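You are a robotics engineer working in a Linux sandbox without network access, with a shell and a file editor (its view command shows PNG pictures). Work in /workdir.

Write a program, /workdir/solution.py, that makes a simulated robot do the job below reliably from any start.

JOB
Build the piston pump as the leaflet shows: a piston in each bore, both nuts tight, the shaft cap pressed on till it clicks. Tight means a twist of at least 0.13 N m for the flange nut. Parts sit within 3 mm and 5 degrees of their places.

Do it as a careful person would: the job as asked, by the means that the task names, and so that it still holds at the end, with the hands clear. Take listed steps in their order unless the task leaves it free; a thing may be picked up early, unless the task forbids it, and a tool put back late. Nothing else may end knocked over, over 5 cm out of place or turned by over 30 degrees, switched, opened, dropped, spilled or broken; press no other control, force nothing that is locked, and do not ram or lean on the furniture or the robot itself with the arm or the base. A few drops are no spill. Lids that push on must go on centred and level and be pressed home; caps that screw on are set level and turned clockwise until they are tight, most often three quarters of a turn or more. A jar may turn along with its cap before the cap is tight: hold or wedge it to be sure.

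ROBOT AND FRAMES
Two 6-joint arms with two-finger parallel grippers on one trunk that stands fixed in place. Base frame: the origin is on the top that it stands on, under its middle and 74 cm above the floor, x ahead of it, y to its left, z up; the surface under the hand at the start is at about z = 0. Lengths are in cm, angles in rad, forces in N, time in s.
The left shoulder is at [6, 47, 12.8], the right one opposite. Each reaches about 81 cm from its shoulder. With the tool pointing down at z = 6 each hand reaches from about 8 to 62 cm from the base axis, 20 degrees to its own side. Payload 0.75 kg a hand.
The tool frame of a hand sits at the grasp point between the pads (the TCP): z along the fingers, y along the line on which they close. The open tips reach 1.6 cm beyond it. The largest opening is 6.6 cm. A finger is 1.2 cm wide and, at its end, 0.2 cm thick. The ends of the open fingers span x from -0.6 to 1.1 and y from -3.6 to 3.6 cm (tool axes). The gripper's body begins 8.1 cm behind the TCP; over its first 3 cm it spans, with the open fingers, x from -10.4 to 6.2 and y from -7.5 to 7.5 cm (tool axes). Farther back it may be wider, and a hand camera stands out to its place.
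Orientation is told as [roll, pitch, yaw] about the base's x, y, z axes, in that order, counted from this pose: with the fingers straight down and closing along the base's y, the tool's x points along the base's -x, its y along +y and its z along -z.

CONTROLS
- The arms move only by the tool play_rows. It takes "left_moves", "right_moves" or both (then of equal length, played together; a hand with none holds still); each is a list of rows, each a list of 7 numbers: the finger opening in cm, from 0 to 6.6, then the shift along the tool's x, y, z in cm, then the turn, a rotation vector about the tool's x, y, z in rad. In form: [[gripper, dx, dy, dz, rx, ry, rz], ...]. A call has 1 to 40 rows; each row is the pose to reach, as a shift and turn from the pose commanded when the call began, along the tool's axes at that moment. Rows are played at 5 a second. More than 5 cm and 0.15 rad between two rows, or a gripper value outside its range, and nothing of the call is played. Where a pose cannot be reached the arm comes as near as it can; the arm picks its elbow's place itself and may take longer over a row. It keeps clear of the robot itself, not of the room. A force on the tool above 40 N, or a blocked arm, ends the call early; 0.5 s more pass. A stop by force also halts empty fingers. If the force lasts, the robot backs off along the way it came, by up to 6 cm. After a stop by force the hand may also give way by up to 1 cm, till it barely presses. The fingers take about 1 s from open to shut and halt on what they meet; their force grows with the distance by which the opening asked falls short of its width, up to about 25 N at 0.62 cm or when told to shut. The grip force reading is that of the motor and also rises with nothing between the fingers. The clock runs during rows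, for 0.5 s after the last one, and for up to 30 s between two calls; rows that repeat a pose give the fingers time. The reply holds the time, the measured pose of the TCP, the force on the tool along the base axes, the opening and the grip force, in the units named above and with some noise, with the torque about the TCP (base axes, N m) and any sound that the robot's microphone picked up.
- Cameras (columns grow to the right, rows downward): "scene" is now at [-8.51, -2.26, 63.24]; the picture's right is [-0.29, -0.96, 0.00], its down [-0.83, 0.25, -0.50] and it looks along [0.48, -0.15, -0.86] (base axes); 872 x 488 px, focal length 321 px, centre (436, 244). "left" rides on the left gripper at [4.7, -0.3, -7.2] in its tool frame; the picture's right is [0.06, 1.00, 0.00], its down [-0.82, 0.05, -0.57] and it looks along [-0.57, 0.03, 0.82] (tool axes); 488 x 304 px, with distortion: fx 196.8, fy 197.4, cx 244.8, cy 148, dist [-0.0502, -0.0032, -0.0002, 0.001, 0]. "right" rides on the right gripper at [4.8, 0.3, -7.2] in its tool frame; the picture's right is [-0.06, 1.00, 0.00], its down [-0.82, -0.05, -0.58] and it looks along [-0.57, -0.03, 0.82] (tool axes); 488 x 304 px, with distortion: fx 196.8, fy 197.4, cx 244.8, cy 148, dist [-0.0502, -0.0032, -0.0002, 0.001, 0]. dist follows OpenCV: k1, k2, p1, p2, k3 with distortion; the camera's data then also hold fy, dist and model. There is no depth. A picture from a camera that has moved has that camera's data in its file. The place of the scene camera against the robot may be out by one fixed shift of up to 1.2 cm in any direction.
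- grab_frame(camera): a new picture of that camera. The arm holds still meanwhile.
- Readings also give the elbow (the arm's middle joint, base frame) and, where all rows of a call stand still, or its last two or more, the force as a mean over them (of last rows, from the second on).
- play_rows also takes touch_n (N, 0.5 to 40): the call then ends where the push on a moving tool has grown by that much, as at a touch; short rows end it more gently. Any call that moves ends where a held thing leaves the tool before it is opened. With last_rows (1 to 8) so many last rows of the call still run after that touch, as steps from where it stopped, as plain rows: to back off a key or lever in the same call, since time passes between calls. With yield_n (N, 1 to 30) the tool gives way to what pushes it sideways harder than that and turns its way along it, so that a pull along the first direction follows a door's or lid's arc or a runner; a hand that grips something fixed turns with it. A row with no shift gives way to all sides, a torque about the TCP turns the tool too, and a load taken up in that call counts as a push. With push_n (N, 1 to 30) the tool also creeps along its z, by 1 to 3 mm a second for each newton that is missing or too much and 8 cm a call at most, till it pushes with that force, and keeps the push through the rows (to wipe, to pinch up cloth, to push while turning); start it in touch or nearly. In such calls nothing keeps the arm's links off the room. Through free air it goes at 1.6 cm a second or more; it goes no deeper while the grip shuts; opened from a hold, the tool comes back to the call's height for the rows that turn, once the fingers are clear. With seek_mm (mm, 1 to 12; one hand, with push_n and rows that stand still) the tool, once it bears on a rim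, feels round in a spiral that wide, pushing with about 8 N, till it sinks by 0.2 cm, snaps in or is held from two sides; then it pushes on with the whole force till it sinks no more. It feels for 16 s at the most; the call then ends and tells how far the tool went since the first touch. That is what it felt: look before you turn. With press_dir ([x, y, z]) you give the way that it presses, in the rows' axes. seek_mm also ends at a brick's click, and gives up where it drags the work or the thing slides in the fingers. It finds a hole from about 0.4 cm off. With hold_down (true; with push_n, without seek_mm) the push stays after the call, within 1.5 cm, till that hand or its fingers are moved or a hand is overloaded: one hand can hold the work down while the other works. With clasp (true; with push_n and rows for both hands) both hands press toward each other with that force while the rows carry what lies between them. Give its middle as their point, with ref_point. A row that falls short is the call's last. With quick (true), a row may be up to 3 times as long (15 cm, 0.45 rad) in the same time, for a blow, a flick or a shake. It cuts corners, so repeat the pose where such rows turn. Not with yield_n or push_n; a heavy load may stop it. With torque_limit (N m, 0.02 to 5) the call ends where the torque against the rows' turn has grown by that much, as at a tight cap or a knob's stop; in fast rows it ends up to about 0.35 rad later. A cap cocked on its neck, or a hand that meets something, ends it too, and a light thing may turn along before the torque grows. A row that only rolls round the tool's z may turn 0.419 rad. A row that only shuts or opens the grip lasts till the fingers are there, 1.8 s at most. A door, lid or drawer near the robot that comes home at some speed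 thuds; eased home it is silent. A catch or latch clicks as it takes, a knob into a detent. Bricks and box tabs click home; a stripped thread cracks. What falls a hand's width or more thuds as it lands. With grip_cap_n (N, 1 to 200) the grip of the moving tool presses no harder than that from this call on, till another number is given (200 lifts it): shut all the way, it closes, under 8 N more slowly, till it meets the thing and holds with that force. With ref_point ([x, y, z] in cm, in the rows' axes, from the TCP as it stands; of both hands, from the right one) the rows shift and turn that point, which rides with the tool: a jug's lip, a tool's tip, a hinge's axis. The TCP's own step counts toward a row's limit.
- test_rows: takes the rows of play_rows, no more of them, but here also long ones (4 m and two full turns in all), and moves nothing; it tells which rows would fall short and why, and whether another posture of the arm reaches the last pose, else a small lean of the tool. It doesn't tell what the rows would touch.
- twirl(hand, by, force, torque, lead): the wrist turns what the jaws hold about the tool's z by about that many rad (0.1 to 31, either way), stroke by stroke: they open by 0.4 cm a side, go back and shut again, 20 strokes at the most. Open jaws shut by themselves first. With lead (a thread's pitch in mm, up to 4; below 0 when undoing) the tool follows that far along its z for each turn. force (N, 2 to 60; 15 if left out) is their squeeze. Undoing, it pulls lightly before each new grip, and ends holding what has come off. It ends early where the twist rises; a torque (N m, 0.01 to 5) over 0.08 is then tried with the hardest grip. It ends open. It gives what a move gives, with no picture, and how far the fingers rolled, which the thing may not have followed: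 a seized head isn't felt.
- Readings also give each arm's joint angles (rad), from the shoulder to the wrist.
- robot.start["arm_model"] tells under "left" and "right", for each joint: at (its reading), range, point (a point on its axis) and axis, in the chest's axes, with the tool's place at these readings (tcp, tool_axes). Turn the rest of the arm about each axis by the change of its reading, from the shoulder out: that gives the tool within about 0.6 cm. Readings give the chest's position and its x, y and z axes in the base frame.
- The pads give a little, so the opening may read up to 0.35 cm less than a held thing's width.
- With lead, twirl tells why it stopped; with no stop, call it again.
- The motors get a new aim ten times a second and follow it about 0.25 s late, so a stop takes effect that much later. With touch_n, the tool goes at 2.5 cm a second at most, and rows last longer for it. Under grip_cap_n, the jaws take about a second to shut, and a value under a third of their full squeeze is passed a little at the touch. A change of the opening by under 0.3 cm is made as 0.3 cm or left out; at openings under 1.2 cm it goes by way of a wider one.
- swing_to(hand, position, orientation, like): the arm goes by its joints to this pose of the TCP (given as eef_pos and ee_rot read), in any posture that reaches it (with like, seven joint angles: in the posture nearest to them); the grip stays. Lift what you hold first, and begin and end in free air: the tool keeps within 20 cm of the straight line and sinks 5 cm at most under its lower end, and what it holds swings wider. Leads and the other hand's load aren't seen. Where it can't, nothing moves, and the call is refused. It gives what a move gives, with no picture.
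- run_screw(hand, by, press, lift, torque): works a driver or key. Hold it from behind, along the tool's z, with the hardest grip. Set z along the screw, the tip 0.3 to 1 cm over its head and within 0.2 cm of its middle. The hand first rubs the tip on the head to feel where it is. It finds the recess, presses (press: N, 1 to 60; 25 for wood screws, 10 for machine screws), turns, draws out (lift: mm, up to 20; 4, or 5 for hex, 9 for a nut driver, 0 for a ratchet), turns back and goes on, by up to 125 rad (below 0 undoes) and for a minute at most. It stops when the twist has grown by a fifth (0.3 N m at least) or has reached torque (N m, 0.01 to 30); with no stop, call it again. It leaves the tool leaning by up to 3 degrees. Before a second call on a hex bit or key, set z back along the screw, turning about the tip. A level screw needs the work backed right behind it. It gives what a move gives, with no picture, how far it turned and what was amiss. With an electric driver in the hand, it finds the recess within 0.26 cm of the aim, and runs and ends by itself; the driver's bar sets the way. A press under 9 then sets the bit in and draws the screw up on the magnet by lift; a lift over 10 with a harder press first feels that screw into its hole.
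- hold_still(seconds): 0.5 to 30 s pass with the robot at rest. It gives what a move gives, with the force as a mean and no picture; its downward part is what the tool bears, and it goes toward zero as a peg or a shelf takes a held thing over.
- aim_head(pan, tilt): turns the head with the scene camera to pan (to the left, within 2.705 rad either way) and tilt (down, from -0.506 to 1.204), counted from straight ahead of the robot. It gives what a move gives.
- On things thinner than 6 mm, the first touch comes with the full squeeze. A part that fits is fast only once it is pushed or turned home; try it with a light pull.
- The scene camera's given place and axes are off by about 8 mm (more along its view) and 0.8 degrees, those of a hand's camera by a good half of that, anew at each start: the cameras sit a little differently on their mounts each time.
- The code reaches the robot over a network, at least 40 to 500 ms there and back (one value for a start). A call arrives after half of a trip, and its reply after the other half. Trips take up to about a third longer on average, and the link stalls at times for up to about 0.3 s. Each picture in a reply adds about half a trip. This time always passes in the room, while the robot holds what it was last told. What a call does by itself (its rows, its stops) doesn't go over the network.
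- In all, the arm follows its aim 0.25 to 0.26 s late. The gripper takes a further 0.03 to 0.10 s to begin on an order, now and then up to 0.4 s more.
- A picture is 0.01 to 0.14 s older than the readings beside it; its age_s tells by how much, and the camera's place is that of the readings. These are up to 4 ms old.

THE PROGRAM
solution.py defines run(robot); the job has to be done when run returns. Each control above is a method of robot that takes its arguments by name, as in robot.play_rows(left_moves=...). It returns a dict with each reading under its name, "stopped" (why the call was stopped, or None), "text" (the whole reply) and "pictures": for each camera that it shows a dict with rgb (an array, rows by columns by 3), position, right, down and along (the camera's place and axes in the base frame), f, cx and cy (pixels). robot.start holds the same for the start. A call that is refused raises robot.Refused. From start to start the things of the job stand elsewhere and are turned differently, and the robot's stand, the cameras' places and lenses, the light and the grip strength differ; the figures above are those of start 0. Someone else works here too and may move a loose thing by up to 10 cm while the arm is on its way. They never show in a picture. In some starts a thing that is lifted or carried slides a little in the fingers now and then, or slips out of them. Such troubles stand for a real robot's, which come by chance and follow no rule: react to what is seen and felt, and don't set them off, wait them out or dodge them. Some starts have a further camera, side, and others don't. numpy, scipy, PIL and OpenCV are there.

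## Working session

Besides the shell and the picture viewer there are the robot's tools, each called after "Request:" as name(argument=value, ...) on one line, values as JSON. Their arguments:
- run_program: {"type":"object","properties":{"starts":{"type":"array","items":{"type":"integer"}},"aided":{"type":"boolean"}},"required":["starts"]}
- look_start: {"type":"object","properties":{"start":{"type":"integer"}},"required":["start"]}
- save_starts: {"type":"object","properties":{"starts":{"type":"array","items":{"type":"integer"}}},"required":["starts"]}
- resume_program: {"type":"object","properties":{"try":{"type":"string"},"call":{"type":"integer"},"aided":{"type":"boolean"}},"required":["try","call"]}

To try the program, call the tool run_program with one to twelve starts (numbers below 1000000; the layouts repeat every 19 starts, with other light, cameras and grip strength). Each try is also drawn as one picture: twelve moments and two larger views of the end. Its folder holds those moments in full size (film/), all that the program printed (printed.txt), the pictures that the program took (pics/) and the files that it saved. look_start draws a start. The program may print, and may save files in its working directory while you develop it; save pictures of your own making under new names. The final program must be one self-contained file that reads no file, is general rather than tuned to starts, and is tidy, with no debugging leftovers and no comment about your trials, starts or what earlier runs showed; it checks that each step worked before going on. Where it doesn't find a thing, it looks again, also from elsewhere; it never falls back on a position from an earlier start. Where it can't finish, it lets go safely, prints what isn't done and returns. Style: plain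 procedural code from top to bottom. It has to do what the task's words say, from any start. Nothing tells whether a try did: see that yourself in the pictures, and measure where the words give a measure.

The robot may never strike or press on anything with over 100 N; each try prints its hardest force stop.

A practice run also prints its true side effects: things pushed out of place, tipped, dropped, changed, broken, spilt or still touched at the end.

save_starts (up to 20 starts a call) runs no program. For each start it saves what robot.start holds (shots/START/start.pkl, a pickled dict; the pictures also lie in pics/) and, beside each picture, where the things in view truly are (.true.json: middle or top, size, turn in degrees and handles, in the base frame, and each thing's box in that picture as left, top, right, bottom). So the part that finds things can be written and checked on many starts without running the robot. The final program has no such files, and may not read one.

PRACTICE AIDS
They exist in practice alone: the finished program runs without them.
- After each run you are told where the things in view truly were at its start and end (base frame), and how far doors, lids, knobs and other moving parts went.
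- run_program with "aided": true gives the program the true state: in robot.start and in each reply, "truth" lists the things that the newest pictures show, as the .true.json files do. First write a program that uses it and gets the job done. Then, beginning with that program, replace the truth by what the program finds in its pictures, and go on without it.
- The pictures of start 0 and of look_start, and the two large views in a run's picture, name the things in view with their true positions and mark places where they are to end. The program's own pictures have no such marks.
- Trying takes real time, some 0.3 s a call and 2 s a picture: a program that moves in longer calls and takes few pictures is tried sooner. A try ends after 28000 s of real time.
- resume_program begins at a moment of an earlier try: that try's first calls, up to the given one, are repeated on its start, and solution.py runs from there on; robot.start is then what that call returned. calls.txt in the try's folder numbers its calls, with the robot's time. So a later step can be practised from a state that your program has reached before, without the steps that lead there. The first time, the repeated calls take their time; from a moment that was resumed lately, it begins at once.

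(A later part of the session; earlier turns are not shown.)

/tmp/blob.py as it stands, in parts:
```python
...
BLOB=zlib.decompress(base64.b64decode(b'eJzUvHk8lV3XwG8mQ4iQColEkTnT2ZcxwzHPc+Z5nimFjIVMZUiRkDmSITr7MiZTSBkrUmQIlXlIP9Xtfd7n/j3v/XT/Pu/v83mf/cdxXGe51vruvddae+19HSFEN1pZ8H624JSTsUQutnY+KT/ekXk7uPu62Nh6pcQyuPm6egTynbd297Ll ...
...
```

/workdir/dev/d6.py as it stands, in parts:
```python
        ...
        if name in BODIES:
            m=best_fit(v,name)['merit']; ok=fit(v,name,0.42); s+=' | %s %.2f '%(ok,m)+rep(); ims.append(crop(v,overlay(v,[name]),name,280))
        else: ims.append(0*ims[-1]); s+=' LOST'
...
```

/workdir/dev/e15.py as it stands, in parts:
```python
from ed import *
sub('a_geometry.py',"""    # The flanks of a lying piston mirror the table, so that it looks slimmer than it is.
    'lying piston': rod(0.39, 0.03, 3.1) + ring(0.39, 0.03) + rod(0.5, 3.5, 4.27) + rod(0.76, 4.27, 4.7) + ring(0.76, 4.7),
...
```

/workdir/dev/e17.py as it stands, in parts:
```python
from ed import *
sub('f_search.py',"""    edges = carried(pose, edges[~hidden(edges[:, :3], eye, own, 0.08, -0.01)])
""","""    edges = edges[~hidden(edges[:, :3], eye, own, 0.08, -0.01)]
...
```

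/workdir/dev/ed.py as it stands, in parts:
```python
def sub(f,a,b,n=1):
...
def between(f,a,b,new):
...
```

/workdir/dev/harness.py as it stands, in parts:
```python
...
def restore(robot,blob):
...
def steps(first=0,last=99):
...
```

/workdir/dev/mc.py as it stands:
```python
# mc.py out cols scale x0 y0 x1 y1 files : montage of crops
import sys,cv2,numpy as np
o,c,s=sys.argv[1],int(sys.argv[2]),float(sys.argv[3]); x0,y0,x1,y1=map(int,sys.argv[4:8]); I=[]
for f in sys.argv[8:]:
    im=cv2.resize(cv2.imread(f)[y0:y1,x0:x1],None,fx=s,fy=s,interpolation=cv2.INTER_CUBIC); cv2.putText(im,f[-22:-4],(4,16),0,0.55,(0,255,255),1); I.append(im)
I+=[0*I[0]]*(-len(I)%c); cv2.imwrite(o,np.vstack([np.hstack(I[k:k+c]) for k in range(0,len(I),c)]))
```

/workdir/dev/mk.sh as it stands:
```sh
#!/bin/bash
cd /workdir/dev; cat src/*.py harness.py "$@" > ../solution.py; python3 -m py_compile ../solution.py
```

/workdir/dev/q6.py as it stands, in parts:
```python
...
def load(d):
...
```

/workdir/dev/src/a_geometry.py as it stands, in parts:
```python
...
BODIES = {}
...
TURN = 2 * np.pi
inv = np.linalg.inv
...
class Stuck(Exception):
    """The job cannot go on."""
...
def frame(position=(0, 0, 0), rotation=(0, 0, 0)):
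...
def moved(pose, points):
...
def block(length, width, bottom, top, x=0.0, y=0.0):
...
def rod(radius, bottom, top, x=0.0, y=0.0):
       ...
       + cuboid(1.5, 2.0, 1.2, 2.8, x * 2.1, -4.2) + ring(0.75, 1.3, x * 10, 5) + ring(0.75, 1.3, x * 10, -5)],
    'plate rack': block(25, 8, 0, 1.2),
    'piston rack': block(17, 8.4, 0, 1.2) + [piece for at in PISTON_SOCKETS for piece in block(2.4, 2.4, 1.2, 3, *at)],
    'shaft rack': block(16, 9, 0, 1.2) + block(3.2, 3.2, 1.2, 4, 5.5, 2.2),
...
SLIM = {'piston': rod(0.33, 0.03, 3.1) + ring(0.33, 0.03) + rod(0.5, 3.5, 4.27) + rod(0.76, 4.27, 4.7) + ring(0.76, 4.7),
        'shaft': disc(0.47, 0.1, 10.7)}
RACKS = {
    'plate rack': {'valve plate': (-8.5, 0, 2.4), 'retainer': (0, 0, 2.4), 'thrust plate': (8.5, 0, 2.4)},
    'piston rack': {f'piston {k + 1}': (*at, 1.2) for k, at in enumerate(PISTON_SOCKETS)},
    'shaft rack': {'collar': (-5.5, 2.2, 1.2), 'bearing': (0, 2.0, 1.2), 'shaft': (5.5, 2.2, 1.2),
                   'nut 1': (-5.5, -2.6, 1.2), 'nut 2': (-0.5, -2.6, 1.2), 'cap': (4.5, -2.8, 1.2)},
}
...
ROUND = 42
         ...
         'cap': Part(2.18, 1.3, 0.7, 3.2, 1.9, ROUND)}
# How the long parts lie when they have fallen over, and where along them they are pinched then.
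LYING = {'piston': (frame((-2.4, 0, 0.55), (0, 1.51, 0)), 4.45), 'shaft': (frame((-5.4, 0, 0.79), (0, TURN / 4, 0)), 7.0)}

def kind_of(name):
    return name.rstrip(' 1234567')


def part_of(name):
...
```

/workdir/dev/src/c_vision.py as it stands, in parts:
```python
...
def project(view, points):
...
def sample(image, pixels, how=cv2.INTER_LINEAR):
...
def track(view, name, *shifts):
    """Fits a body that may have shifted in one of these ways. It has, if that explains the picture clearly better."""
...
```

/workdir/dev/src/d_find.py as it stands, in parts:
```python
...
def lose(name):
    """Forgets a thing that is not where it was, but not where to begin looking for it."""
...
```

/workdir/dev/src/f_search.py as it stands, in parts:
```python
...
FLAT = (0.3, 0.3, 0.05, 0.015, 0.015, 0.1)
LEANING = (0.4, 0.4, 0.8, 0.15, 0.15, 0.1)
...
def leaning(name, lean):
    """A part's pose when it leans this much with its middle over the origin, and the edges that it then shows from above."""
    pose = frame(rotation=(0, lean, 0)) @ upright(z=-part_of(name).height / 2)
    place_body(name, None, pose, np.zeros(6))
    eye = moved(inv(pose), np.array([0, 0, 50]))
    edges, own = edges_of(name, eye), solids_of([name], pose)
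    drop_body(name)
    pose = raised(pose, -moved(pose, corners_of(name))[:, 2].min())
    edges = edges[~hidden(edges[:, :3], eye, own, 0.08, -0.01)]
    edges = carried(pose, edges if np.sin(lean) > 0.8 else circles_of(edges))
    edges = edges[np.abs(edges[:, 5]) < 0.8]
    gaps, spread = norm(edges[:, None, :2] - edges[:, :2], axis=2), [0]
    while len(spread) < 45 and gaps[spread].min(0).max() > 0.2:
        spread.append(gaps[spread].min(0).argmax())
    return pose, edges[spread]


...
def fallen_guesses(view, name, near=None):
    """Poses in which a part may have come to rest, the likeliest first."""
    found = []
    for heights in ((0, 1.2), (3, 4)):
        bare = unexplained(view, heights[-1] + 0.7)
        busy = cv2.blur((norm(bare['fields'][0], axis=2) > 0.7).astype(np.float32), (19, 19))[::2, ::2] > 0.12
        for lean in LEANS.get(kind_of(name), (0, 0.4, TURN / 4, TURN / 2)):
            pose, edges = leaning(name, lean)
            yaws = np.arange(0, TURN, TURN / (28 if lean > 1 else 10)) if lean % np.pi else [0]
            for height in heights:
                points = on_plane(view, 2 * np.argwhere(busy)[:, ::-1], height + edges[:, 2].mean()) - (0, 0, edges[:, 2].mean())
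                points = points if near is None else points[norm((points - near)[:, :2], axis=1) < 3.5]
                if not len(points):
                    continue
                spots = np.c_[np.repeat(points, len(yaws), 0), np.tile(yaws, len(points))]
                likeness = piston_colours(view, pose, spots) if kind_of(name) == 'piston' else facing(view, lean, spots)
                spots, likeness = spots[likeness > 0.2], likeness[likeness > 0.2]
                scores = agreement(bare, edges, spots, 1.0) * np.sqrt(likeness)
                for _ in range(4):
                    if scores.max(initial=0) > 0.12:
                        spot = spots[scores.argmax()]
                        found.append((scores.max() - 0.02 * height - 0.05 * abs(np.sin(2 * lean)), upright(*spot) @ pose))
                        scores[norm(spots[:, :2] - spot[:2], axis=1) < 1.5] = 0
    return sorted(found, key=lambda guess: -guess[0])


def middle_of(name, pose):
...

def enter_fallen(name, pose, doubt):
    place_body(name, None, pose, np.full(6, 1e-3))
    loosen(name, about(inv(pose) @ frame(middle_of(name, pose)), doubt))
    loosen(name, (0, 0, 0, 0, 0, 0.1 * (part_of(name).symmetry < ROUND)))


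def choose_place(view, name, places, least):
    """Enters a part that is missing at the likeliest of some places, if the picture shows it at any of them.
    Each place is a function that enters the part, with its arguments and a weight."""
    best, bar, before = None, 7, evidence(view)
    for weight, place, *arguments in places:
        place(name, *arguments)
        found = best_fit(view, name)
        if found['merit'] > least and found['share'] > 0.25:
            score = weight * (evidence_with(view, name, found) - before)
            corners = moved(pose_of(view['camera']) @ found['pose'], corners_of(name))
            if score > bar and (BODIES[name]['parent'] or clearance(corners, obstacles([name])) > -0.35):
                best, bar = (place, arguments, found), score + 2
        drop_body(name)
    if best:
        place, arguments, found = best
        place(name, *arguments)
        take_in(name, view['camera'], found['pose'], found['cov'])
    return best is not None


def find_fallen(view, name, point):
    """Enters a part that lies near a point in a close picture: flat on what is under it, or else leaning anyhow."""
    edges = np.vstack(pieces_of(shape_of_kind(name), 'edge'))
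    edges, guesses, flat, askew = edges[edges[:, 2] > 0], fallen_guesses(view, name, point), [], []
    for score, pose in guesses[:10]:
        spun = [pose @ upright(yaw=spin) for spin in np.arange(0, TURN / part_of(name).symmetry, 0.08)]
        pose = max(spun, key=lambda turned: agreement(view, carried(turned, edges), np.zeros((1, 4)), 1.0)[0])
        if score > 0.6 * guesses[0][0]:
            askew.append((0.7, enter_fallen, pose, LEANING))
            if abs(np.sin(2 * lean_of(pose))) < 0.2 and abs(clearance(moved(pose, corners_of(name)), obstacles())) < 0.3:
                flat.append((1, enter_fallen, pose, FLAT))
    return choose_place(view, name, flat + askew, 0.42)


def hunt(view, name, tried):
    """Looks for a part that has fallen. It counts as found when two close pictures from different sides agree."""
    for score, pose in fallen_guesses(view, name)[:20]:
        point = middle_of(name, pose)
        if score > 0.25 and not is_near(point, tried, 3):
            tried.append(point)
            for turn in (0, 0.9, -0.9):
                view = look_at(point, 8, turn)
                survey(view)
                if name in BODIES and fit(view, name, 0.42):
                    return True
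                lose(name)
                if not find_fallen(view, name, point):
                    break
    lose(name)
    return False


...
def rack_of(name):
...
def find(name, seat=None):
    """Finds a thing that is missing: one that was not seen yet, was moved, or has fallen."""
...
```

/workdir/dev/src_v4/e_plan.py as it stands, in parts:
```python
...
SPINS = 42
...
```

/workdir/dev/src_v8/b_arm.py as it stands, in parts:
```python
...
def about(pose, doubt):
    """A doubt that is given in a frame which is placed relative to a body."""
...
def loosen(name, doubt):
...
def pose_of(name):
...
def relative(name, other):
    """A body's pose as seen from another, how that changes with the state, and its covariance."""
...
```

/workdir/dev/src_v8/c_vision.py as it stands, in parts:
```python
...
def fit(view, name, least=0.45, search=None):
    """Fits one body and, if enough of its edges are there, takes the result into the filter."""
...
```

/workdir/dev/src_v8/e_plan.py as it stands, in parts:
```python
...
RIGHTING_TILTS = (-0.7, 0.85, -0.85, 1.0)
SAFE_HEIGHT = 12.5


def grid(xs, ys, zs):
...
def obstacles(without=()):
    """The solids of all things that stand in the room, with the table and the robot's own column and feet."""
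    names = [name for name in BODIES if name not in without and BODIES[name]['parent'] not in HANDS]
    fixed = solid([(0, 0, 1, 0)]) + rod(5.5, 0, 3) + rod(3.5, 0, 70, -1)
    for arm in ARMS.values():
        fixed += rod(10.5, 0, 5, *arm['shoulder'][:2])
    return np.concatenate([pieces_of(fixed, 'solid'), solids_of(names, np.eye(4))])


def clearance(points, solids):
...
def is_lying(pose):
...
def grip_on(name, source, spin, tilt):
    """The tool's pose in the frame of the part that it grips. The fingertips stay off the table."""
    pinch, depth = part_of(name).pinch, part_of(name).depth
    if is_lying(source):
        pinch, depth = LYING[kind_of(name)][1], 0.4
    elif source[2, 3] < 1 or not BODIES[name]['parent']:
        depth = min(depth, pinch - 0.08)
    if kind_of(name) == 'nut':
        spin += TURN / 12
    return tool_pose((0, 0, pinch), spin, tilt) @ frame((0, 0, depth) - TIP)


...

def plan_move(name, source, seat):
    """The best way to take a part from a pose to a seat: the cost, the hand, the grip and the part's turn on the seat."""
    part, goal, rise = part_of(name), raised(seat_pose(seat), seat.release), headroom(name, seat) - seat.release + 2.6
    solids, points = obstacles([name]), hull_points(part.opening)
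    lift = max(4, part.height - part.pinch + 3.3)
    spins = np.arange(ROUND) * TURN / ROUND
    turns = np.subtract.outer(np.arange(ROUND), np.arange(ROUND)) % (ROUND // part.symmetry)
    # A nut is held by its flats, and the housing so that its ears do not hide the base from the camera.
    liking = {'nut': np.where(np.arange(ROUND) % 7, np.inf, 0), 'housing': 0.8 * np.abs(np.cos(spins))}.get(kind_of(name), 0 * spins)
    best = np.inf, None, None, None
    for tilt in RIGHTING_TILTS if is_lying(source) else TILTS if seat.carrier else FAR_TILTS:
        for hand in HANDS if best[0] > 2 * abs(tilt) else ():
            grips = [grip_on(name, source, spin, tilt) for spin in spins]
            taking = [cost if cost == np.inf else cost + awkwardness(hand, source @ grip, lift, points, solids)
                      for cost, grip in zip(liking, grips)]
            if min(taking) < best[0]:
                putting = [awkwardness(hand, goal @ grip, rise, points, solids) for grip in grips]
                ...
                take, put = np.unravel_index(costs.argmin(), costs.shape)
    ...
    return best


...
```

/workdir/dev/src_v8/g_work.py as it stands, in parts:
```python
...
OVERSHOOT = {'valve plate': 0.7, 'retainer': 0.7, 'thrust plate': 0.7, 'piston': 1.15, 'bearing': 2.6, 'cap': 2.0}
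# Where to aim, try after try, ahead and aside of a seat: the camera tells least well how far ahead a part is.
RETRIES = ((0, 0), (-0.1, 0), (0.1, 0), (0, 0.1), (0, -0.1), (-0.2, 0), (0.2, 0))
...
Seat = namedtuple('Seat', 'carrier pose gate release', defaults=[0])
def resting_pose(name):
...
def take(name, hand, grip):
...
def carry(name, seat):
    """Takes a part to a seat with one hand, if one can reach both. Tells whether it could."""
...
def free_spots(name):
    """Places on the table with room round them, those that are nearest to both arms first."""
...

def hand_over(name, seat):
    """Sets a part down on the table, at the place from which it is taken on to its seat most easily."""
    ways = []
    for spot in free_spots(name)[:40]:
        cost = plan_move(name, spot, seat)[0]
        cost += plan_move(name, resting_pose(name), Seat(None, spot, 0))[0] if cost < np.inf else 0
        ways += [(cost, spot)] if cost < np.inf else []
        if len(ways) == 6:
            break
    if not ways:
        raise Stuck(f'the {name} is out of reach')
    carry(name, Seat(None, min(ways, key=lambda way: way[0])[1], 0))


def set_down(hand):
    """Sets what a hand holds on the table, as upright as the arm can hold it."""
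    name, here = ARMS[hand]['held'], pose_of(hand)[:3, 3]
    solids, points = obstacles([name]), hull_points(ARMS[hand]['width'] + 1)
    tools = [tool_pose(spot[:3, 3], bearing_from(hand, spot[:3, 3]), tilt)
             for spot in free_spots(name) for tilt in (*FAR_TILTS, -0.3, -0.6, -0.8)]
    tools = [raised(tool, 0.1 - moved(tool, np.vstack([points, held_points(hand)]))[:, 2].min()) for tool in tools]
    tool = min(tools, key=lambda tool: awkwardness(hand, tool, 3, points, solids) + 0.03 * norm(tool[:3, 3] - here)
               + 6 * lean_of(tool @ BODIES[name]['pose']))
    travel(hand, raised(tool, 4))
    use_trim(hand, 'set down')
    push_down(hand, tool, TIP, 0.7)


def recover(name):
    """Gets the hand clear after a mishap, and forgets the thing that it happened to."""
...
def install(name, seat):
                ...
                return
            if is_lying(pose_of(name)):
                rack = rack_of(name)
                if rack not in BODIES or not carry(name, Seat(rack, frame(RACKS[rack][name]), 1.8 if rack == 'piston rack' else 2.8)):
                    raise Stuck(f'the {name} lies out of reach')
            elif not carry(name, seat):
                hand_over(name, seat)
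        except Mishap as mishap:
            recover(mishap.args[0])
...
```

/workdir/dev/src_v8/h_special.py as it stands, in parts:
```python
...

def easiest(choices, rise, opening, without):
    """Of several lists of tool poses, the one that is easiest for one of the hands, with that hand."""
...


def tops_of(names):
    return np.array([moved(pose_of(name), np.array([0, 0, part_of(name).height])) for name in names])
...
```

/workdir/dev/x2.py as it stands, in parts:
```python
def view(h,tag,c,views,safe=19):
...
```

View /workdir/runs/053_start15/film.png

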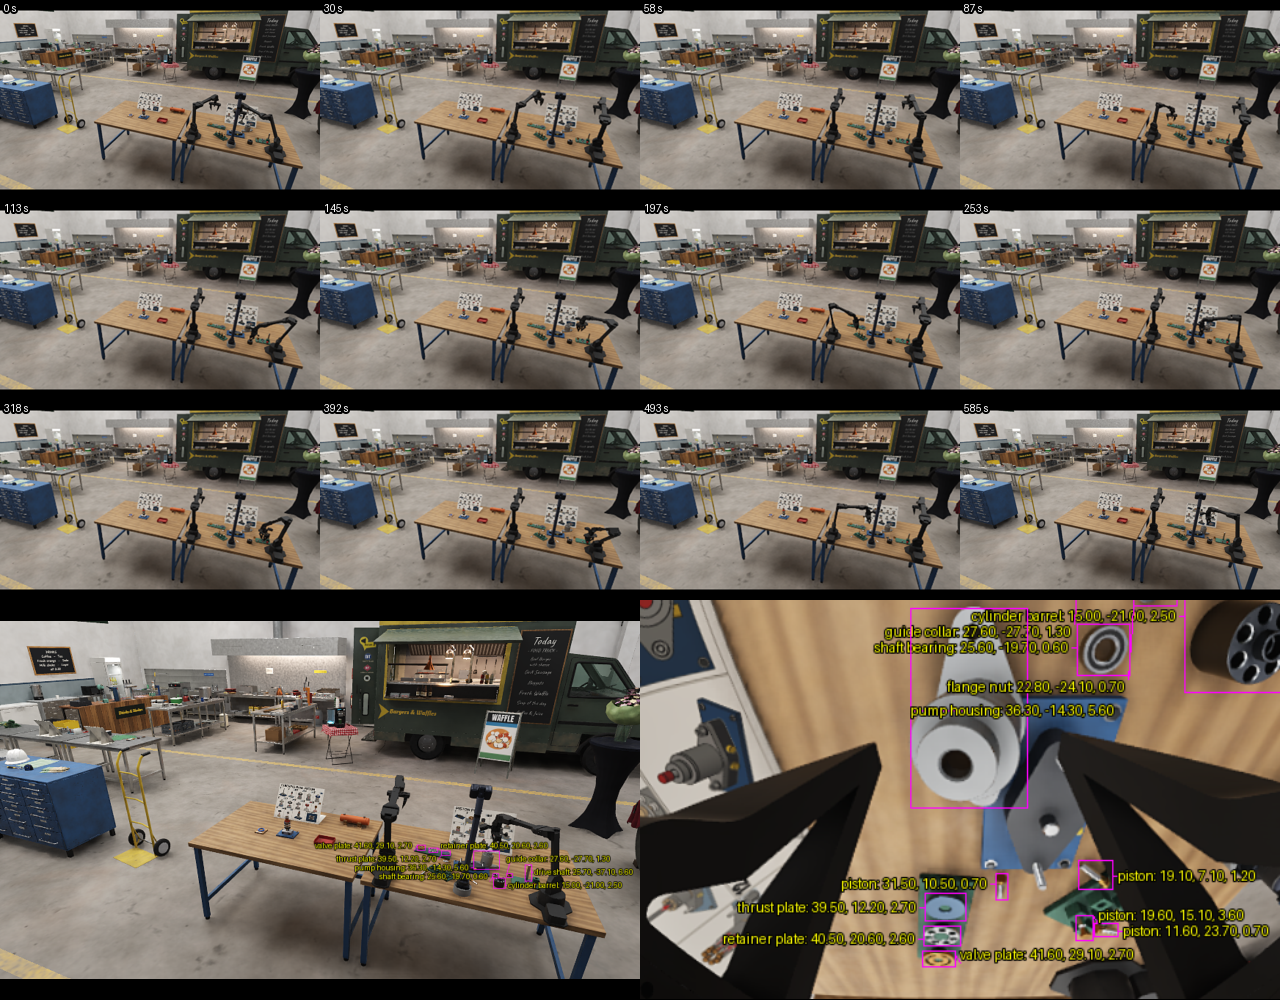

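```bash
cd /workdir/dev; python3 - <<'E'
import pickle
for run in ('051_start13','051_start16','051_start29'):
  L=pickle.load(open('/workdir/runs/%s/log.pkl'%run,'rb')); c=0
  for k,(n,kw,r) in enumerate(L):
    if isinstance(r,dict) and 'meet' in r.get('text','') and c<3:
        c+=1; l=[l for l in r['text'].split('\n') if 'meet' in l][0]; h=l.split()[0]; print(run,k,r.get(h+'_eef_pos'),r.get(h+'_ee_rot'),l[60:150])
    if isinstance(r,str) and 'meet' in r: print(run,k,r[:200])
E
cat > e18.py <<'E'
from ed import *
sub('e_plan.py',"fixed += rod(10.5, 0, 5, *arm['shoulder'][:2])","fixed += rod(10.5, 0, 5, *arm['shoulder'][:2]) + rod(7.5, 0, 17, *arm['shoulder'][:2])")
sub('a_geometry.py',"""    'plate rack': block(25, 8, 0, 1.2),
""","""    'plate rack': block(25, 8, 0, 1.2) + [piece for x in (-8.5, 0, 8.5) for piece in rod(1.3, 1.2, 2.4, x)[1:]],
""")
between('a_geometry.py',"# How the long parts lie","\n\ndef kind_of","")
sub('f_search.py',"(0, 0.4, TURN / 4, TURN / 2)","(0, 0.4, TURN / 4)")
sub('f_search.py',"if lean % np.pi else [0]","if lean else [0]")
sub('f_search.py',"edges if np.sin(lean) > 0.8 else","edges if lean > 1 else")
sub('f_search.py',"(BODIES[name]['parent'] or clearance(corners, obstacles([name])) > -0.35)","(BODIES[name]['parent'] or -0.35 < clearance(corners, obstacles([name])) < 0.7)")
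sub('f_search.py',"askew.append((0.7, enter_fallen,","askew.append((0.7 if kind_of(name) in SLIM else 0.9, enter_fallen,")
sub('f_search.py',"""    loosen(name, about(inv(pose) @ frame(middle_of(name, pose)), doubt))
""","""    loosen(name, about_middle(name, doubt))
""")
sub('f_search.py',"def enter_fallen(",'''def about_middle(name, doubt):
    pose = pose_of(name)
    return about(inv(pose) @ frame(middle_of(name, pose)), doubt)


def enter_fallen(''')
sub('f_search.py',"if name in BODIES and fit(view, name, 0.42):","if name in BODIES and track(view, name, about_middle(name, FLAT if kind_of(name) in SLIM else LEANING)):")
sub('f_search.py',"""    return choose_place(view, name, flat + askew, 0.42)
""","""    found = choose_place(view, name, flat + askew, 0.42)
    if found and name == 'shaft' and roughness(view, name, 8.6) > roughness(view, name, 0.4):
        enter_fallen(name, pose_of(name) @ frame((0, 0, 10.8), (np.pi, 0, 0)), FLAT)
    return found
""")
sub('f_search.py',"def find_fallen(",'''def roughness(view, name, height):
    """How grooved the shaft looks from this height up. Its foot is splined."""
    points = moved(relative(name, view['camera'])[0], grid((-0.3, 0, 0.3), (-0.3, 0, 0.3), height + np.linspace(0, 1.8, 9)))
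    return np.abs(sample(cv2.Laplacian(view['image'].mean(2), -1), project(view, points)[None])).mean()


def find_fallen(''')
sub('e_plan.py',"""        pinch, depth = LYING[kind_of(name)][1], 0.4
""","""        depth = 0.4
""")
sub('e_plan.py',"""    liking = {'nut': np.where(np.arange(ROUND) % 7, np.inf, 0), 'housing': 0.8 * np.abs(np.cos(spins))}.get(kind_of(name), 0 * spins)
""","""    likings = {'nut': np.where(np.arange(ROUND) % 7, np.inf, 0), 'housing': 0.8 * np.abs(np.cos(spins))}
    liking = likings.get(None if is_lying(source) else kind_of(name), 0 * spins)
""")
sub('g_work.py',"""            if is_lying(pose_of(name)):
                rack = rack_of(name)
                if rack not in BODIES or not carry(name, Seat(rack, frame(RACKS[rack][name]), 1.8 if rack == 'piston rack' else 2.8)):
                    raise Stuck(f'the {name} lies out of reach')
            elif""","""            if is_lying(pose_of(name)):
                stand_up(name, seat)
            elif""")
sub('g_work.py',"def set_down(",'''def stand_up(name, seat):
    """Stands a part up that has toppled: a slim one in its socket, any other on the table."""
    rack = rack_of(name)
    if kind_of(name) not in SLIM:
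        hand_over(name, seat)
        lose(name)
    elif rack not in BODIES:
        find(rack)
    elif not carry(name, Seat(rack, frame(RACKS[rack][name]), 1.8 if rack == 'piston rack' else 2.8)):
        raise Stuck(f'the {name} lies out of reach')


def set_down(''')
sub('g_work.py',"cost = plan_move(name, spot, seat)[0]","cost = plan_move(name, spot, seat)[0]")
E
PYTHONPATH=. python3 e18.py; python3 und.py | head; cat >> d6.py <<'E'
E
sed -i "s/ok=fit(v,name,0.42); s+=' | %s %.2f '%(ok,m)+rep();/ok=track(v,name,about_middle(name,FLAT if kind_of(name) in SLIM else LEANING)); s+=' | %s %.2f '%(ok,m)+rep(); s+=plan(name);/" d6.py
sed -i "2i def plan(name):\n    rack=rack_of(name); seat=[s for s in STEPS if s[0]==name]\n    if is_lying(pose_of(name)): seat=Seat(rack,frame(RACKS[rack][name]),1.8) if kind_of(name) in SLIM else Seat(None,free_spots(name)[3],0)\n    else: seat=Seat('base',upright(z=4.6),1)\n    c,h,g,_=plan_move(name,resting_pose(name),seat); return ' plan %.1f %s'%(c,h)+(' tilt %.2f'%np.arccos(-g[2,2]) if h else '')+(' rough %.1f %.1f'%(roughness(v,name,0.4),roughness(v,name,8.6)) if name=='shaft' else '')" d6.py; python3 d6.py
```

```text
051_start13 168 [14.47, -1.25, 17.68] [0.3, -1.002, 0.181] w 24 (row 24: the arm would meet the robot's body; short by 2.2 cm and 0.0 rad)
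051_start13 171 [14.71, -2.42, 16.73] [0.122, -1.001, 0.288] w 4 (row 4: the arm would meet the robot's body; short by 2.3 cm and 0.017 rad)
051_start13 177 [15.12, -3.74, 14.77] [0.085, -1.011, 0.318] w 5 (row 5: the arm would meet the robot's body; short by 1.6 cm and 0.017 rad)
051_start16 141 [17.41, -10.53, 20.07] [-1.143, -0.332, 1.307] w 21 (row 21: the arm would meet the robot's body; short by 2.2 cm and 0.087 rad)
051_start16 142 [17.52, -11.46, 19.0] [-0.698, -1.028, 0.656] w 10 (row 10: the arm would meet the robot's body; short by 0.2 cm and 0.087 rad)
051_start16 145 [18.4, -11.7, 14.34] [1.017, -0.632, -1.276] w 7 (row 7: the arm would meet the robot's body; short by 0.9 cm and 0.14 rad)
051_start29 135 [13.43, -2.0, 9.23] [-0.414, -0.764, 1.175] w 22 (row 22: the arm would meet the robot's body; short by 1.8 cm and 0.017 rad)
051_start29 138 [13.49, -1.93, 7.38] [-0.372, -0.771, 1.147] w 6 (row 6: the arm would meet the robot's body; short by 2.4 cm and 0.035 rad)
051_start29 141 [13.73, -1.67, 7.21] [-0.356, -0.787, 1.136] w 4 (row 4: the arm would meet the robot's body; short by 2.2 cm and 0.035 rad)
unused ['run', 'fit_pistons']
long [791, 1346, 1467, 1663, 1809]
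2 valve plate z 1.5 tilt 0 2.4s [-0.6  0.  -0. ] lean 0 m 0.50 | True 0.53 [-0.6  0.  -0. ] lean 0 plan 0.0 left tilt 0.00
6 collar z 1.9 tilt 0 3.0s [-0.5 -0.3 -0. ] lean 1 m 0.77 | True 0.76 [-0.6 -0.5  0. ] lean 1 plan 0.9 right tilt 0.00
10 piston 1 z 0.7 tilt 87 2.0s NOT FOUND
14 piston 4 z 0.7 tilt 87 2.1s [-0.7 -0.4 -0. ] lean 87 m 0.50 | True 0.53 [-1.2 -1.  -0. ] lean 86 plan 4.6 left tilt 0.85
18 piston 6 z 0.7 tilt 87 2.0s [-0.7 -0.3 -0.1] lean 86 m 0.48 | True 0.57 [-0.  -0.5 -0. ] lean 87 plan inf None
22 bearing z 1.8 tilt 0 3.7s [-0.6 -0.3 -0.1] lean 1 m 0.89 | True 0.87 [-0.7 -0.3 -0.1] lean 1 plan 1.1 right tilt 0.00
26 nut 1 z 1.0 tilt 102 2.8s [-0.7 -0.6  0.4] lean 91 m 0.61 | True 0.71 [-0.6 -0.7  0.1] lean 92 plan inf None
34 piston 2 z 1.9 tilt 86 1.3s NOT FOUND
38 shaft z 0.8 tilt 90 3.9s [-0.6 -0.2  0.1] lean 90 m 0.53 | True 0.65 [-0.6 -0.5  0.1] lean 89 plan 4.4 right tilt 1.00 rough 32.5 12.5
42 housing z 4.9 tilt 0 2.9s [-0.5 -0.3  0. ] lean 0 m 0.80 | True 0.79 [-0.5 -0.2 -0. ] lean 1 plan 1.6 right tilt 0.45
46 barrel z 2.5 tilt 0 2.7s [ 0.  -0.1 -0. ] lean 0 m 0.70 | True 0.62 [ 0.  -0.1 -0. ] lean 0 plan 0.0 right tilt 0.00
50 collar z 1.9 tilt 0 2.0s [-0.1 -0.2  0. ] lean 1 m 0.63 | True 0.64 [ 0.  -0.1  0. ] lean 1 plan 0.9 right tilt 0.00
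54 piston 1 z 0.7 tilt 87 1.6s [ 0.2  0.  -0. ] lean 86 m 0.67 | True 0.58 [-0.   0.1 -0. ] lean 87 plan 7.8 left tilt 1.00
58 piston 4 z 0.7 tilt 87 1.8s [ 0.  -0.1 -0. ] lean 86 m 0.53 | True 0.57 [-0.3 -0.3  0. ] lean 87 plan inf None
62 piston 6 z 3.6 tilt 87 1.7s [ 0.2 -0.2  0.1] lean 88 m 0.55 | True 0.61 [ 0.  -0.1  0.2] lean 89 plan inf None
80 valve plate z 2.7 tilt 0 1.8s [-0.2  0.2  0.1] lean 0 m 0.88 | True 0.87 [-0.2  0.3 -0. ] lean 1 plan 0.6 left tilt 0.15
84 barrel z 2.5 tilt 0 2.5s [-0. -0.  0.] lean 0 m 0.76 | True 0.75 [-0. -0.  0.] lean 0 plan 0.0 right tilt 0.00
88 collar z 1.3 tilt 29 2.4s [-0.4 -0.4  0.1] lean 10 m 0.56 | True 0.48 [-0.3 -0.1 -0.1] lean 30 plan 0.7 right tilt 0.30
92 piston 1 z 0.7 tilt 87 1.2s [ 0.1 -0.  -0.1] lean 86 m 0.63 | True 0.54 [ 0.2 -0.2 -0.1] lean 87 plan 7.2 left tilt 0.85
96 piston 4 z 0.7 tilt 87 1.2s [-0.1  0.1 -0.1] lean 86 m 0.58 | True 0.59 [-0.1  0.1 -0.1] lean 88 plan 4.9 left tilt 0.85
100 piston 6 z 0.7 tilt 87 1.3s [ 0.1 -0.   0. ] lean 86 m 0.60 | True 0.54 [ 0.  -0.2  0. ] lean 87 plan 7.1 left tilt 1.00
104 bearing z 0.6 tilt 0 2.2s [-0.1 -0.1 -0.1] lean 0 m 0.92 | True 0.92 [-0.1 -0.  -0.1] lean 0 plan 1.1 right tilt 0.00
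108 nut 1 z 0.7 tilt 0 2.0s [-0.  -0.  -0.2] lean 1 m 0.82 | True 0.83 [-0.1 -0.  -0.1] lean 1 plan 1.0 right tilt 0.00
112 nut 2 z 1.9 tilt 0 1.8s [ 0.  -0.1 -0.2] lean 0 m 0.89 | True 0.77 [ 0.1 -0.1 -0.2] lean 0 plan 1.0 right tilt 0.00
116 piston 2 z 1.2 tilt 71 1.2s [-0.  -0.   0.2] lean 74 m 0.78 | True 0.67 [ 0.  -0.1  0.2] lean 74 plan 6.9 left tilt 0.85
120 shaft z 6.6 tilt 0 1.7s NOT FOUND
124 housing z 5.6 tilt 12 2.8s [ 0.6 -0.   0. ] lean 12 m 0.82 | True 0.78 [0.6 0.  0.1] lean 12 plan 1.5 right tilt 0.30
```

```bash
cd /workdir/dev; cat > e19.py <<'E'
from ed import *
between('g_work.py','def hand_over(','def set_down(','''def hand_over(name, seat):
    """Stands a part on the table, at the place from which it is taken on to its seat most easily. Tells whether it could."""
    ways = []
    for spot in free_spots(name)[:40]:
        cost = plan_move(name, resting_pose(name), Seat(None, spot, 0))[0]
        cost += plan_move(name, spot, seat)[0] if cost < np.inf else 0
        ways += [(cost, spot)] if cost < np.inf else []
        if len(ways) == 6:
            break
    return bool(ways) and carry(name, Seat(None, min(ways, key=lambda way: way[0])[1], 0))


def stand_up(name, seat):
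    """Stands a part up that has toppled: a slim one in its socket, any other on the table.
    Where it lies too awkwardly for that, it is first laid down in the open."""
    rack, source = rack_of(name), pose_of(name)
    if kind_of(name) not in SLIM and hand_over(name, seat):
        lose(name)
    elif kind_of(name) not in SLIM or rack not in BODIES or not carry(name, Seat(rack, frame(RACKS[rack][name]), SOCKETS[rack])):
        tools = [[source @ grip_on(name, source, spin, tilt)] for spin in SPINS for tilt in (-1.9, -1.6, -1.3, 1.3, 1.6, 1.9)]
        hand, (tool,) = easiest(tools, 4, part_of(name).opening, [name])
        take(name, hand, inv(source) @ tool)
        recover(name)


''')
sub('g_work.py',"""            elif not carry(name, seat):
                hand_over(name, seat)
""","""            elif not carry(name, seat) and not hand_over(name, seat):
                raise Stuck(f'the {name} is out of reach')
""")
sub('g_work.py',"# Where to aim, try after try","SOCKETS = {'piston rack': 1.8, 'shaft rack': 2.8}\n# Where to aim, try after try")
sub('e_plan.py',"    spins = np.arange(ROUND) * TURN / ROUND\n","")
sub('e_plan.py',"SAFE_HEIGHT = 12.5\n","SPINS = np.arange(ROUND) * TURN / ROUND\nSAFE_HEIGHT = 12.5\n")
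s=open('src/e_plan.py').read().replace('spins','SPINS'); open('src/e_plan.py','w').write(s)
s=open('src/h_special.py').read(); a=s.index('def easiest('); b=s.index('def tops_of('); fn=s[a:b]; open('src/h_special.py','w').write(s[:a]+s[b:])
sub('e_plan.py','def plan_move(',fn+'def plan_move(')
E
PYTHONPATH=. python3 e19.py; python3 und.py; cat res.py; for r in 052_start16 051_start17 052_start29; do grep "== checkpoint\|MISHAP" ../runs/$r/trace.txt | tail -4; done
```

```text
unused ['run', 'fit_pistons']
long [791, 1357, 1478, 1675, 1820]
# usage: res.py RUNDIR tag probe.py  -> builds solution.py with the checkpoint embedded
import sys,pickle,base64,zlib,subprocess,glob
d=glob.glob(f'/workdir/runs/{sys.argv[1]}*')[0]; C=pickle.load(open(d+'/ck.pkl','rb'))
if sys.argv[2] not in C: print({k:v[0] for k,v in C.items()}); sys.exit()
n,b=C[sys.argv[2]]
open('/tmp/blob.py','w').write(f"import base64,zlib\nBLOB=zlib.decompress(base64.b64decode({base64.b64encode(zlib.compress(b))!r}))\n_OFFSET[0]={n}\n")
subprocess.run(['/workdir/dev/mk.sh','/tmp/blob.py',sys.argv[3]]); print('try',d.split('/')[-1],'call',n)
!! MISHAP retainer ['travel', 'follow', 'send'] [42.69 11.44 13.13]
== checkpoint mishap108 call 108 t 213.1 cpu 21
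== checkpoint fail call 166 t 325.7 cpu 34
== checkpoint end call 167 t 328.9 cpu 34
!! MISHAP plate rack ['carry', 'take', 'check_place'] [43.68 14.39  0.02]
== checkpoint mishap119 call 119 t 192.4 cpu 25
== checkpoint fail call 182 t 288.4 cpu 33
== checkpoint end call 183 t 290.8 cpu 33
!! MISHAP piston 7 ['press_in', 'press', 'check_seats'] 
== checkpoint mishap340 call 340 t 615.4 cpu 43
== checkpoint fail call 430 t 839.3 cpu 93
== checkpoint end call 431 t 843.1 cpu 93
```

```bash
cd /workdir/dev; grep "== checkpoint\|MISHAP" ../runs/051_start17/trace.txt | head; cat > r8.py <<'E'
def main(robot):
    restore(robot,BLOB); recover('retainer'); steps(3,3)
E
python3 res.py 052_start16 mishap108 r8.py
```

```text
== checkpoint survey call 30 t 51.0 cpu 12
== checkpoint s0 call 51 t 84.9 cpu 15
== checkpoint s1 call 72 t 118.6 cpu 17
== checkpoint s2 call 94 t 150.6 cpu 20
!! MISHAP retainer ['slide', 'follow', 'send'] [43.62 14.25  6.41]
== checkpoint mishap102 call 102 t 169.4 cpu 21
!! MISHAP plate rack ['carry', 'take', 'check_place'] [43.68 14.39  0.02]
== checkpoint mishap119 call 119 t 192.4 cpu 25
== checkpoint fail call 182 t 288.4 cpu 33
== checkpoint end call 183 t 290.8 cpu 33
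try 052_start16 call 108
```

Request:
resume_program(try="052_start16", call=108)

```text
start 16: the program ran to its end; ended at 290 s after 39 calls; force stops 0; side effects: none; picture: runs/054_start16/film.png
truly, at the start (base frame, cm): valve plate middle [46.2, 30.4, 2.7], turned -89.0 degrees; cylinder barrel middle [12.6, -20.5, 2.5], turned -77.0 degrees; guide collar middle [26.2, -24.2, 1.9], turned -80.0 degrees; retainer plate middle [46.4, 21.9, 2.6], turned -89.0 degrees; piston middle [14.2, 14.9, 3.6], turned -89.0 degrees; piston middle [14.3, 10.9, 3.6], turned -89.0 degrees; piston middle [14.3, 6.9, 3.6], turned -89.0 degrees; piston middle [14.4, 2.9, 3.6], turned -89.0 degrees; piston middle [18.2, 13.0, 3.6], turned -89.0 degrees; piston middle [18.3, 9.0, 3.6], turned -89.0 degrees; piston middle [18.3, 5.0, 3.6], turned -89.0 degrees; drive shaft middle [28.2, -35.0, 6.6], turned -80.0 degrees; thrust plate middle [46.6, 13.4, 2.7], turned -89.0 degrees; shaft bearing middle [27.0, -29.6, 1.8], turned -80.0 degrees; pump housing middle [42.6, -32.0, 4.9], turned -107.0 degrees; flange nut middle [21.5, -25.0, 1.9], turned -80.0 degrees
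truly, at the end (base frame, cm): valve plate middle [28.5, -5.0, 4.3], turned -90.0 degrees; cylinder barrel middle [28.5, -5.0, 7.1], turned -90.0 degrees; guide collar middle [28.4, -5.1, 9.3], turned -58.0 degrees; retainer plate middle [22.5, 4.8, 1.8], turned -119.0 degrees; piston middle [14.2, 14.9, 3.6], turned -89.0 degrees; piston middle [14.3, 10.9, 3.6], turned -89.0 degrees; piston middle [14.3, 6.9, 3.6], turned -89.0 degrees; piston middle [14.4, 2.9, 3.6], turned -89.0 degrees; piston middle [18.2, 13.0, 3.6], turned -89.0 degrees; piston middle [18.3, 9.0, 3.6], turned -89.0 degrees; piston middle [18.3, 5.0, 3.6], turned -89.0 degrees; drive shaft middle [28.1, -35.0, 6.6], turned -80.0 degrees; thrust plate middle [46.7, 13.4, 2.7], turned -88.0 degrees; shaft bearing middle [27.0, -29.6, 1.8], turned -80.0 degrees; pump housing middle [42.6, -32.0, 4.9], turned -107.0 degrees; flange nut middle [21.5, -25.0, 1.9], turned -80.0 degrees
108 MISHAP retainer [] [42.69 11.44 13.13]
117 FOUND retainer None [44.61 18.12  2.31 -0.28  0.42  2.76]
141 STOPPED 141 stopped in row 7 (left hand): the held thing left the tool; the commanded pose is now the 
141 MISHAP retainer ['insert', 'dive', 'send'] [28.61 -4.94  9.53]
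147 FOUND retainer barrel [28.57 -4.96  8.23  0.    0.    0.23]
147 END OK
```

```bash
cd /workdir/dev; cat tr.sh; grep -v "    fit" ../runs/054_start16/trace.txt | cut -c1-170 | sed -n 1,70p; ls ../runs/054_start16/*.jpg
```

```text
#!/bin/bash
# tr.sh run first last [nofit]: trace lines between call numbers
python3 - "$@" <<'P'
import sys,re
run,a,b=sys.argv[1],int(sys.argv[2]),int(sys.argv[3]); n=0
for l in open('/workdir/runs/%s/trace.txt'%run):
    m=re.match(r'\s*(look|dive|lower|travel|grip|pushed|S|STOPPED) (\d+)',l)
    if m: n=int(m[2])
    if a<=n<=b and not(len(sys.argv)>4 and re.match(r'\s*fit (%s)'%('.' if sys.argv[4]=='all' else sys.argv[4]),l)): print(re.sub(r' +',' ',l.rstrip())[:150])
P
!! MISHAP retainer [] [42.69 11.44 13.13]
== checkpoint mishap108 call 108 t None cpu 0
  grip 109 1.2 -> width 1.19 force 0.0
    slide 110 [42.7  11.41 19.63]
STEP 3 retainer
  LOOK AT [42.69 11.44  0.  ] 24 0
  travel 112 left [36.23 17.71 24.  ] miss [ 0.06 -0.04 -0.13] t 219.4
  look 113 left
  LOOK AT [44.48 17.92  2.37] 8 0
  travel 114 left [42.09 19.73 10.37] miss [-0.11 -0.11 -0.15] t 224.4
  look 115 left
  LOOK AT [44.48 17.92  2.37] 8 0.9
  travel 116 left [41.58 17.17 10.37] miss [ 0.09  0.2  -0.02] t 230.3
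  look 117 left
!! FOUND retainer None [44.61 18.12  2.31 -0.28  0.42  2.76]
TAKE retainer left tilt 0.30 [44.61 18.12  2.31]
  travel 118 left [42.92 22.27 14.02] miss [ 0.03 -0.04  0.16] t 236.5
  look 119 left
  travel 120 left [44.36 18.68  7.67] miss [-0.19  0.09 -0.31] t 238.7
    dive 121 [-1.2  0.5  0.6] rot [-3.  1.  3.] n 1 trim [-1.  4. -3. -6. -3.  2.]
  look 122 left
    dive 123 [ 0.7  0.1 -0.2] rot [ 0. -0. -2.] n 2 trim [-1.  4. -2. -7. -2.  3.]
  grip 124 0 -> width 5.68 force 25.6
    slide 125 [44.26 18.7   7.57]
  look 126 left
  hold True [-0.43  0.01 -1.57 -0.35  0.17 -2.22]
PUT retainer barrel [0.   0.   4.9  0.   0.   2.69]
  travel 127 left [28.57 -4.92 14.66] miss [ 0.01 -0.05  0.12] t 251.9
  look 128 left
  hold True [-0.44  0.01 -1.57 -0.35  0.17 -2.22]
    dive 129 [-0.5  0.5  0.8] rot [ 8.  3. -1.] n 1 trim [ -1.   8. -12.   0.  12.  -0.]
  look 130 left
  hold True [-0.44  0.01 -1.57 -0.35  0.17 -2.22]
    dive 131 [-0.4 -0.2  0.4] rot [-8. -5.  3.] n 2 trim [-1.  5. -6.  1.  3. -2.]
    dive 132 [ 0.9 -0.2  4.2] rot [6. 2. 0.] n 2 trim [-1.  5. -6.  1.  3. -2.]
    lower 133 [28.58 -4.92 11.61] lag [ 0.9 -0.2  3.5] [1.4, 0.0, 8.2]
    lower 134 [28.57 -4.97 11.45] lag [ 1.4 -0.6  5.4] [1.4, -1.6, 9.0]
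    lower 135 [28.59 -4.96 11.34] lag [ 2.3 -0.6  5.9] [-0.6, -2.2, 8.9]
    lower 136 [28.59 -4.95 11.31] lag [ 3.1 -0.8  6.7] [1.2, -3.7, 8.9]
  pushed 136 left 0.06 [ 1.4 -0.3  0.6]
  look 137 left
  hold True [-0.38 -0.03 -1.28 -0.32  0.03 -2.22]
    slide 138 [28.58 -4.89 12.26]
  look 139 left
  hold True [-0.38 -0.03 -1.25 -0.32  0.01 -2.22]
    dive 140 [ 0.2 -0.6 -0.3] rot [ 6. -4. -1.] n 3 trim [-1.  5. -7.  2.  6. -2.]
!! STOPPED 141 stopped in row 7 (left hand): the held thing left the tool; the commanded pose is now the 
!! MISHAP retainer ['insert', 'dive', 'send'] [28.61 -4.94  9.53]
== checkpoint mishap141 call 141 t 274.5 cpu 8
  grip 142 4.4799999999999995 -> width 4.47 force 0.0
    slide 143 [28.76 -4.93 16.22]
  LOOK AT [28.61 -4.96  9.93] 4.5 0
  travel 145 left [32. 47. 36.] miss [-0.07  0.04 -0.02] t 284.5
  travel 146 right [28.61 -4.96 14.43] miss [ 0.25 -0.25  0.07] t 289.1
  look 147 right
  onseat retainer True [-0.   -0.   -1.3   0.    0.01  0.  ]
!! FOUND retainer barrel [28.57 -4.96  8.23  0.    0.    0.23]
== checkpoint s3 call 147 t 289.1 cpu 9
!! END OK
== checkpoint end call 147 t 289.1 cpu 9
../runs/054_start16/o113.jpg
../runs/054_start16/o115.jpg
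../runs/054_start16/o117.jpg
../runs/054_start16/o119.jpg
../runs/054_start16/o122.jpg
../runs/054_start16/o126.jpg
../runs/054_start16/o128.jpg
../runs/054_start16/o130.jpg
../runs/054_start16/o137.jpg
../runs/054_start16/o139.jpg
../runs/054_start16/o147.jpg
```

```bash
cd /workdir/runs/054_start16; python3 ../../dev/mc.py /tmp/a.png 3 1 280 80 800 480 o122.jpg o126.jpg o130.jpg o137.jpg o139.jpg o147.jpg; cd ../../dev; ./tr.sh 054_start16 126 139 | grep -v "fit ev" | head -50
```

```text
 look 126 left
 fit retainer 0.82/1.00 [ 0.01 -0.03 0.03 -0.02 -0.01 0.01]
 fit retainer 0.82/1.00 [ 0.02 -0.03 0.03 -0.02 -0.01 0.01]
 fit retainer 0.82/1.00 [ 0.02 -0.03 0.04 -0.02 -0.01 0.01]
 hold True [-0.43 0.01 -1.57 -0.35 0.17 -2.22]
PUT retainer barrel [0. 0. 4.9 0. 0. 2.69]
 travel 127 left [28.57 -4.92 14.66] miss [ 0.01 -0.05 0.12] t 251.9
 look 128 left
 fit base 0.72/0.16 [ 0.01 -0.02 0.09 -0. -0. 0. ]
 fit barrel 0.67/0.36 [-0. 0.06 -0.02 -0.01 -0. -0.01]
 fit retainer 0.77/1.00 [ 0. -0.01 -0.01 0. 0. 0. ]
 fit retainer 0.77/1.00 [ 0. -0.01 -0.01 0. 0. 0. ]
 fit retainer 0.78/1.00 [ 0.01 -0.01 -0.01 -0. 0. 0. ]
 hold True [-0.44 0.01 -1.57 -0.35 0.17 -2.22]
 dive 129 [-0.5 0.5 0.8] rot [ 8. 3. -1.] n 1 trim [ -1. 8. -12. 0. 12. -0.]
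 look 130 left
 fit base 0.73/0.15 [ 0.01 -0.03 0.05 -0. -0. 0. ]
 fit barrel 0.65/0.27 [ 0.03 -0.03 -0. -0.01 0. 0. ]
 fit retainer 0.80/1.00 [-0. -0. 0. -0. -0. -0.]
 fit retainer 0.80/1.00 [ 0. -0.01 0. -0. -0. -0. ]
 fit retainer 0.80/1.00 [ 0. -0.01 0.01 -0. -0. -0. ]
 hold True [-0.44 0.01 -1.57 -0.35 0.17 -2.22]
 dive 131 [-0.4 -0.2 0.4] rot [-8. -5. 3.] n 2 trim [-1. 5. -6. 1. 3. -2.]
 dive 132 [ 0.9 -0.2 4.2] rot [6. 2. 0.] n 2 trim [-1. 5. -6. 1. 3. -2.]
 lower 133 [28.58 -4.92 11.61] lag [ 0.9 -0.2 3.5] [1.4, 0.0, 8.2]
 lower 134 [28.57 -4.97 11.45] lag [ 1.4 -0.6 5.4] [1.4, -1.6, 9.0]
 lower 135 [28.59 -4.96 11.34] lag [ 2.3 -0.6 5.9] [-0.6, -2.2, 8.9]
 lower 136 [28.59 -4.95 11.31] lag [ 3.1 -0.8 6.7] [1.2, -3.7, 8.9]
 pushed 136 left 0.06 [ 1.4 -0.3 0.6]
 look 137 left
 fit retainer 0.39/1.00 [-0.05 0.05 0.08 0.05 0.02 0. ]
 fit retainer 0.52/1.00 [ 0.04 0. 0.28 0.1 -0.01 -0. ]
 fit retainer 0.78/1.00 [ 0.05 -0. 0.29 0.12 -0.03 -0.01]
 hold True [-0.38 -0.03 -1.28 -0.32 0.03 -2.22]
 slide 138 [28.58 -4.89 12.26]
 look 139 left
 fit base 0.70/0.15 [ 0.01 0.01 0.02 -0. -0. 0. ]
 fit barrel 0.68/0.27 [ 0.02 -0.02 -0. -0. 0. 0. ]
 fit retainer 0.81/1.00 [ 0.01 -0.01 0.03 0.01 -0. -0. ]
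 fit retainer 0.81/1.00 [ 0.01 -0.01 0.03 0.01 -0. -0. ]
 fit retainer 0.81/1.00 [ 0.01 -0.01 0.03 0.01 -0.01 -0. ]
 hold True [-0.38 -0.03 -1.25 -0.32 0.01 -2.22]
```

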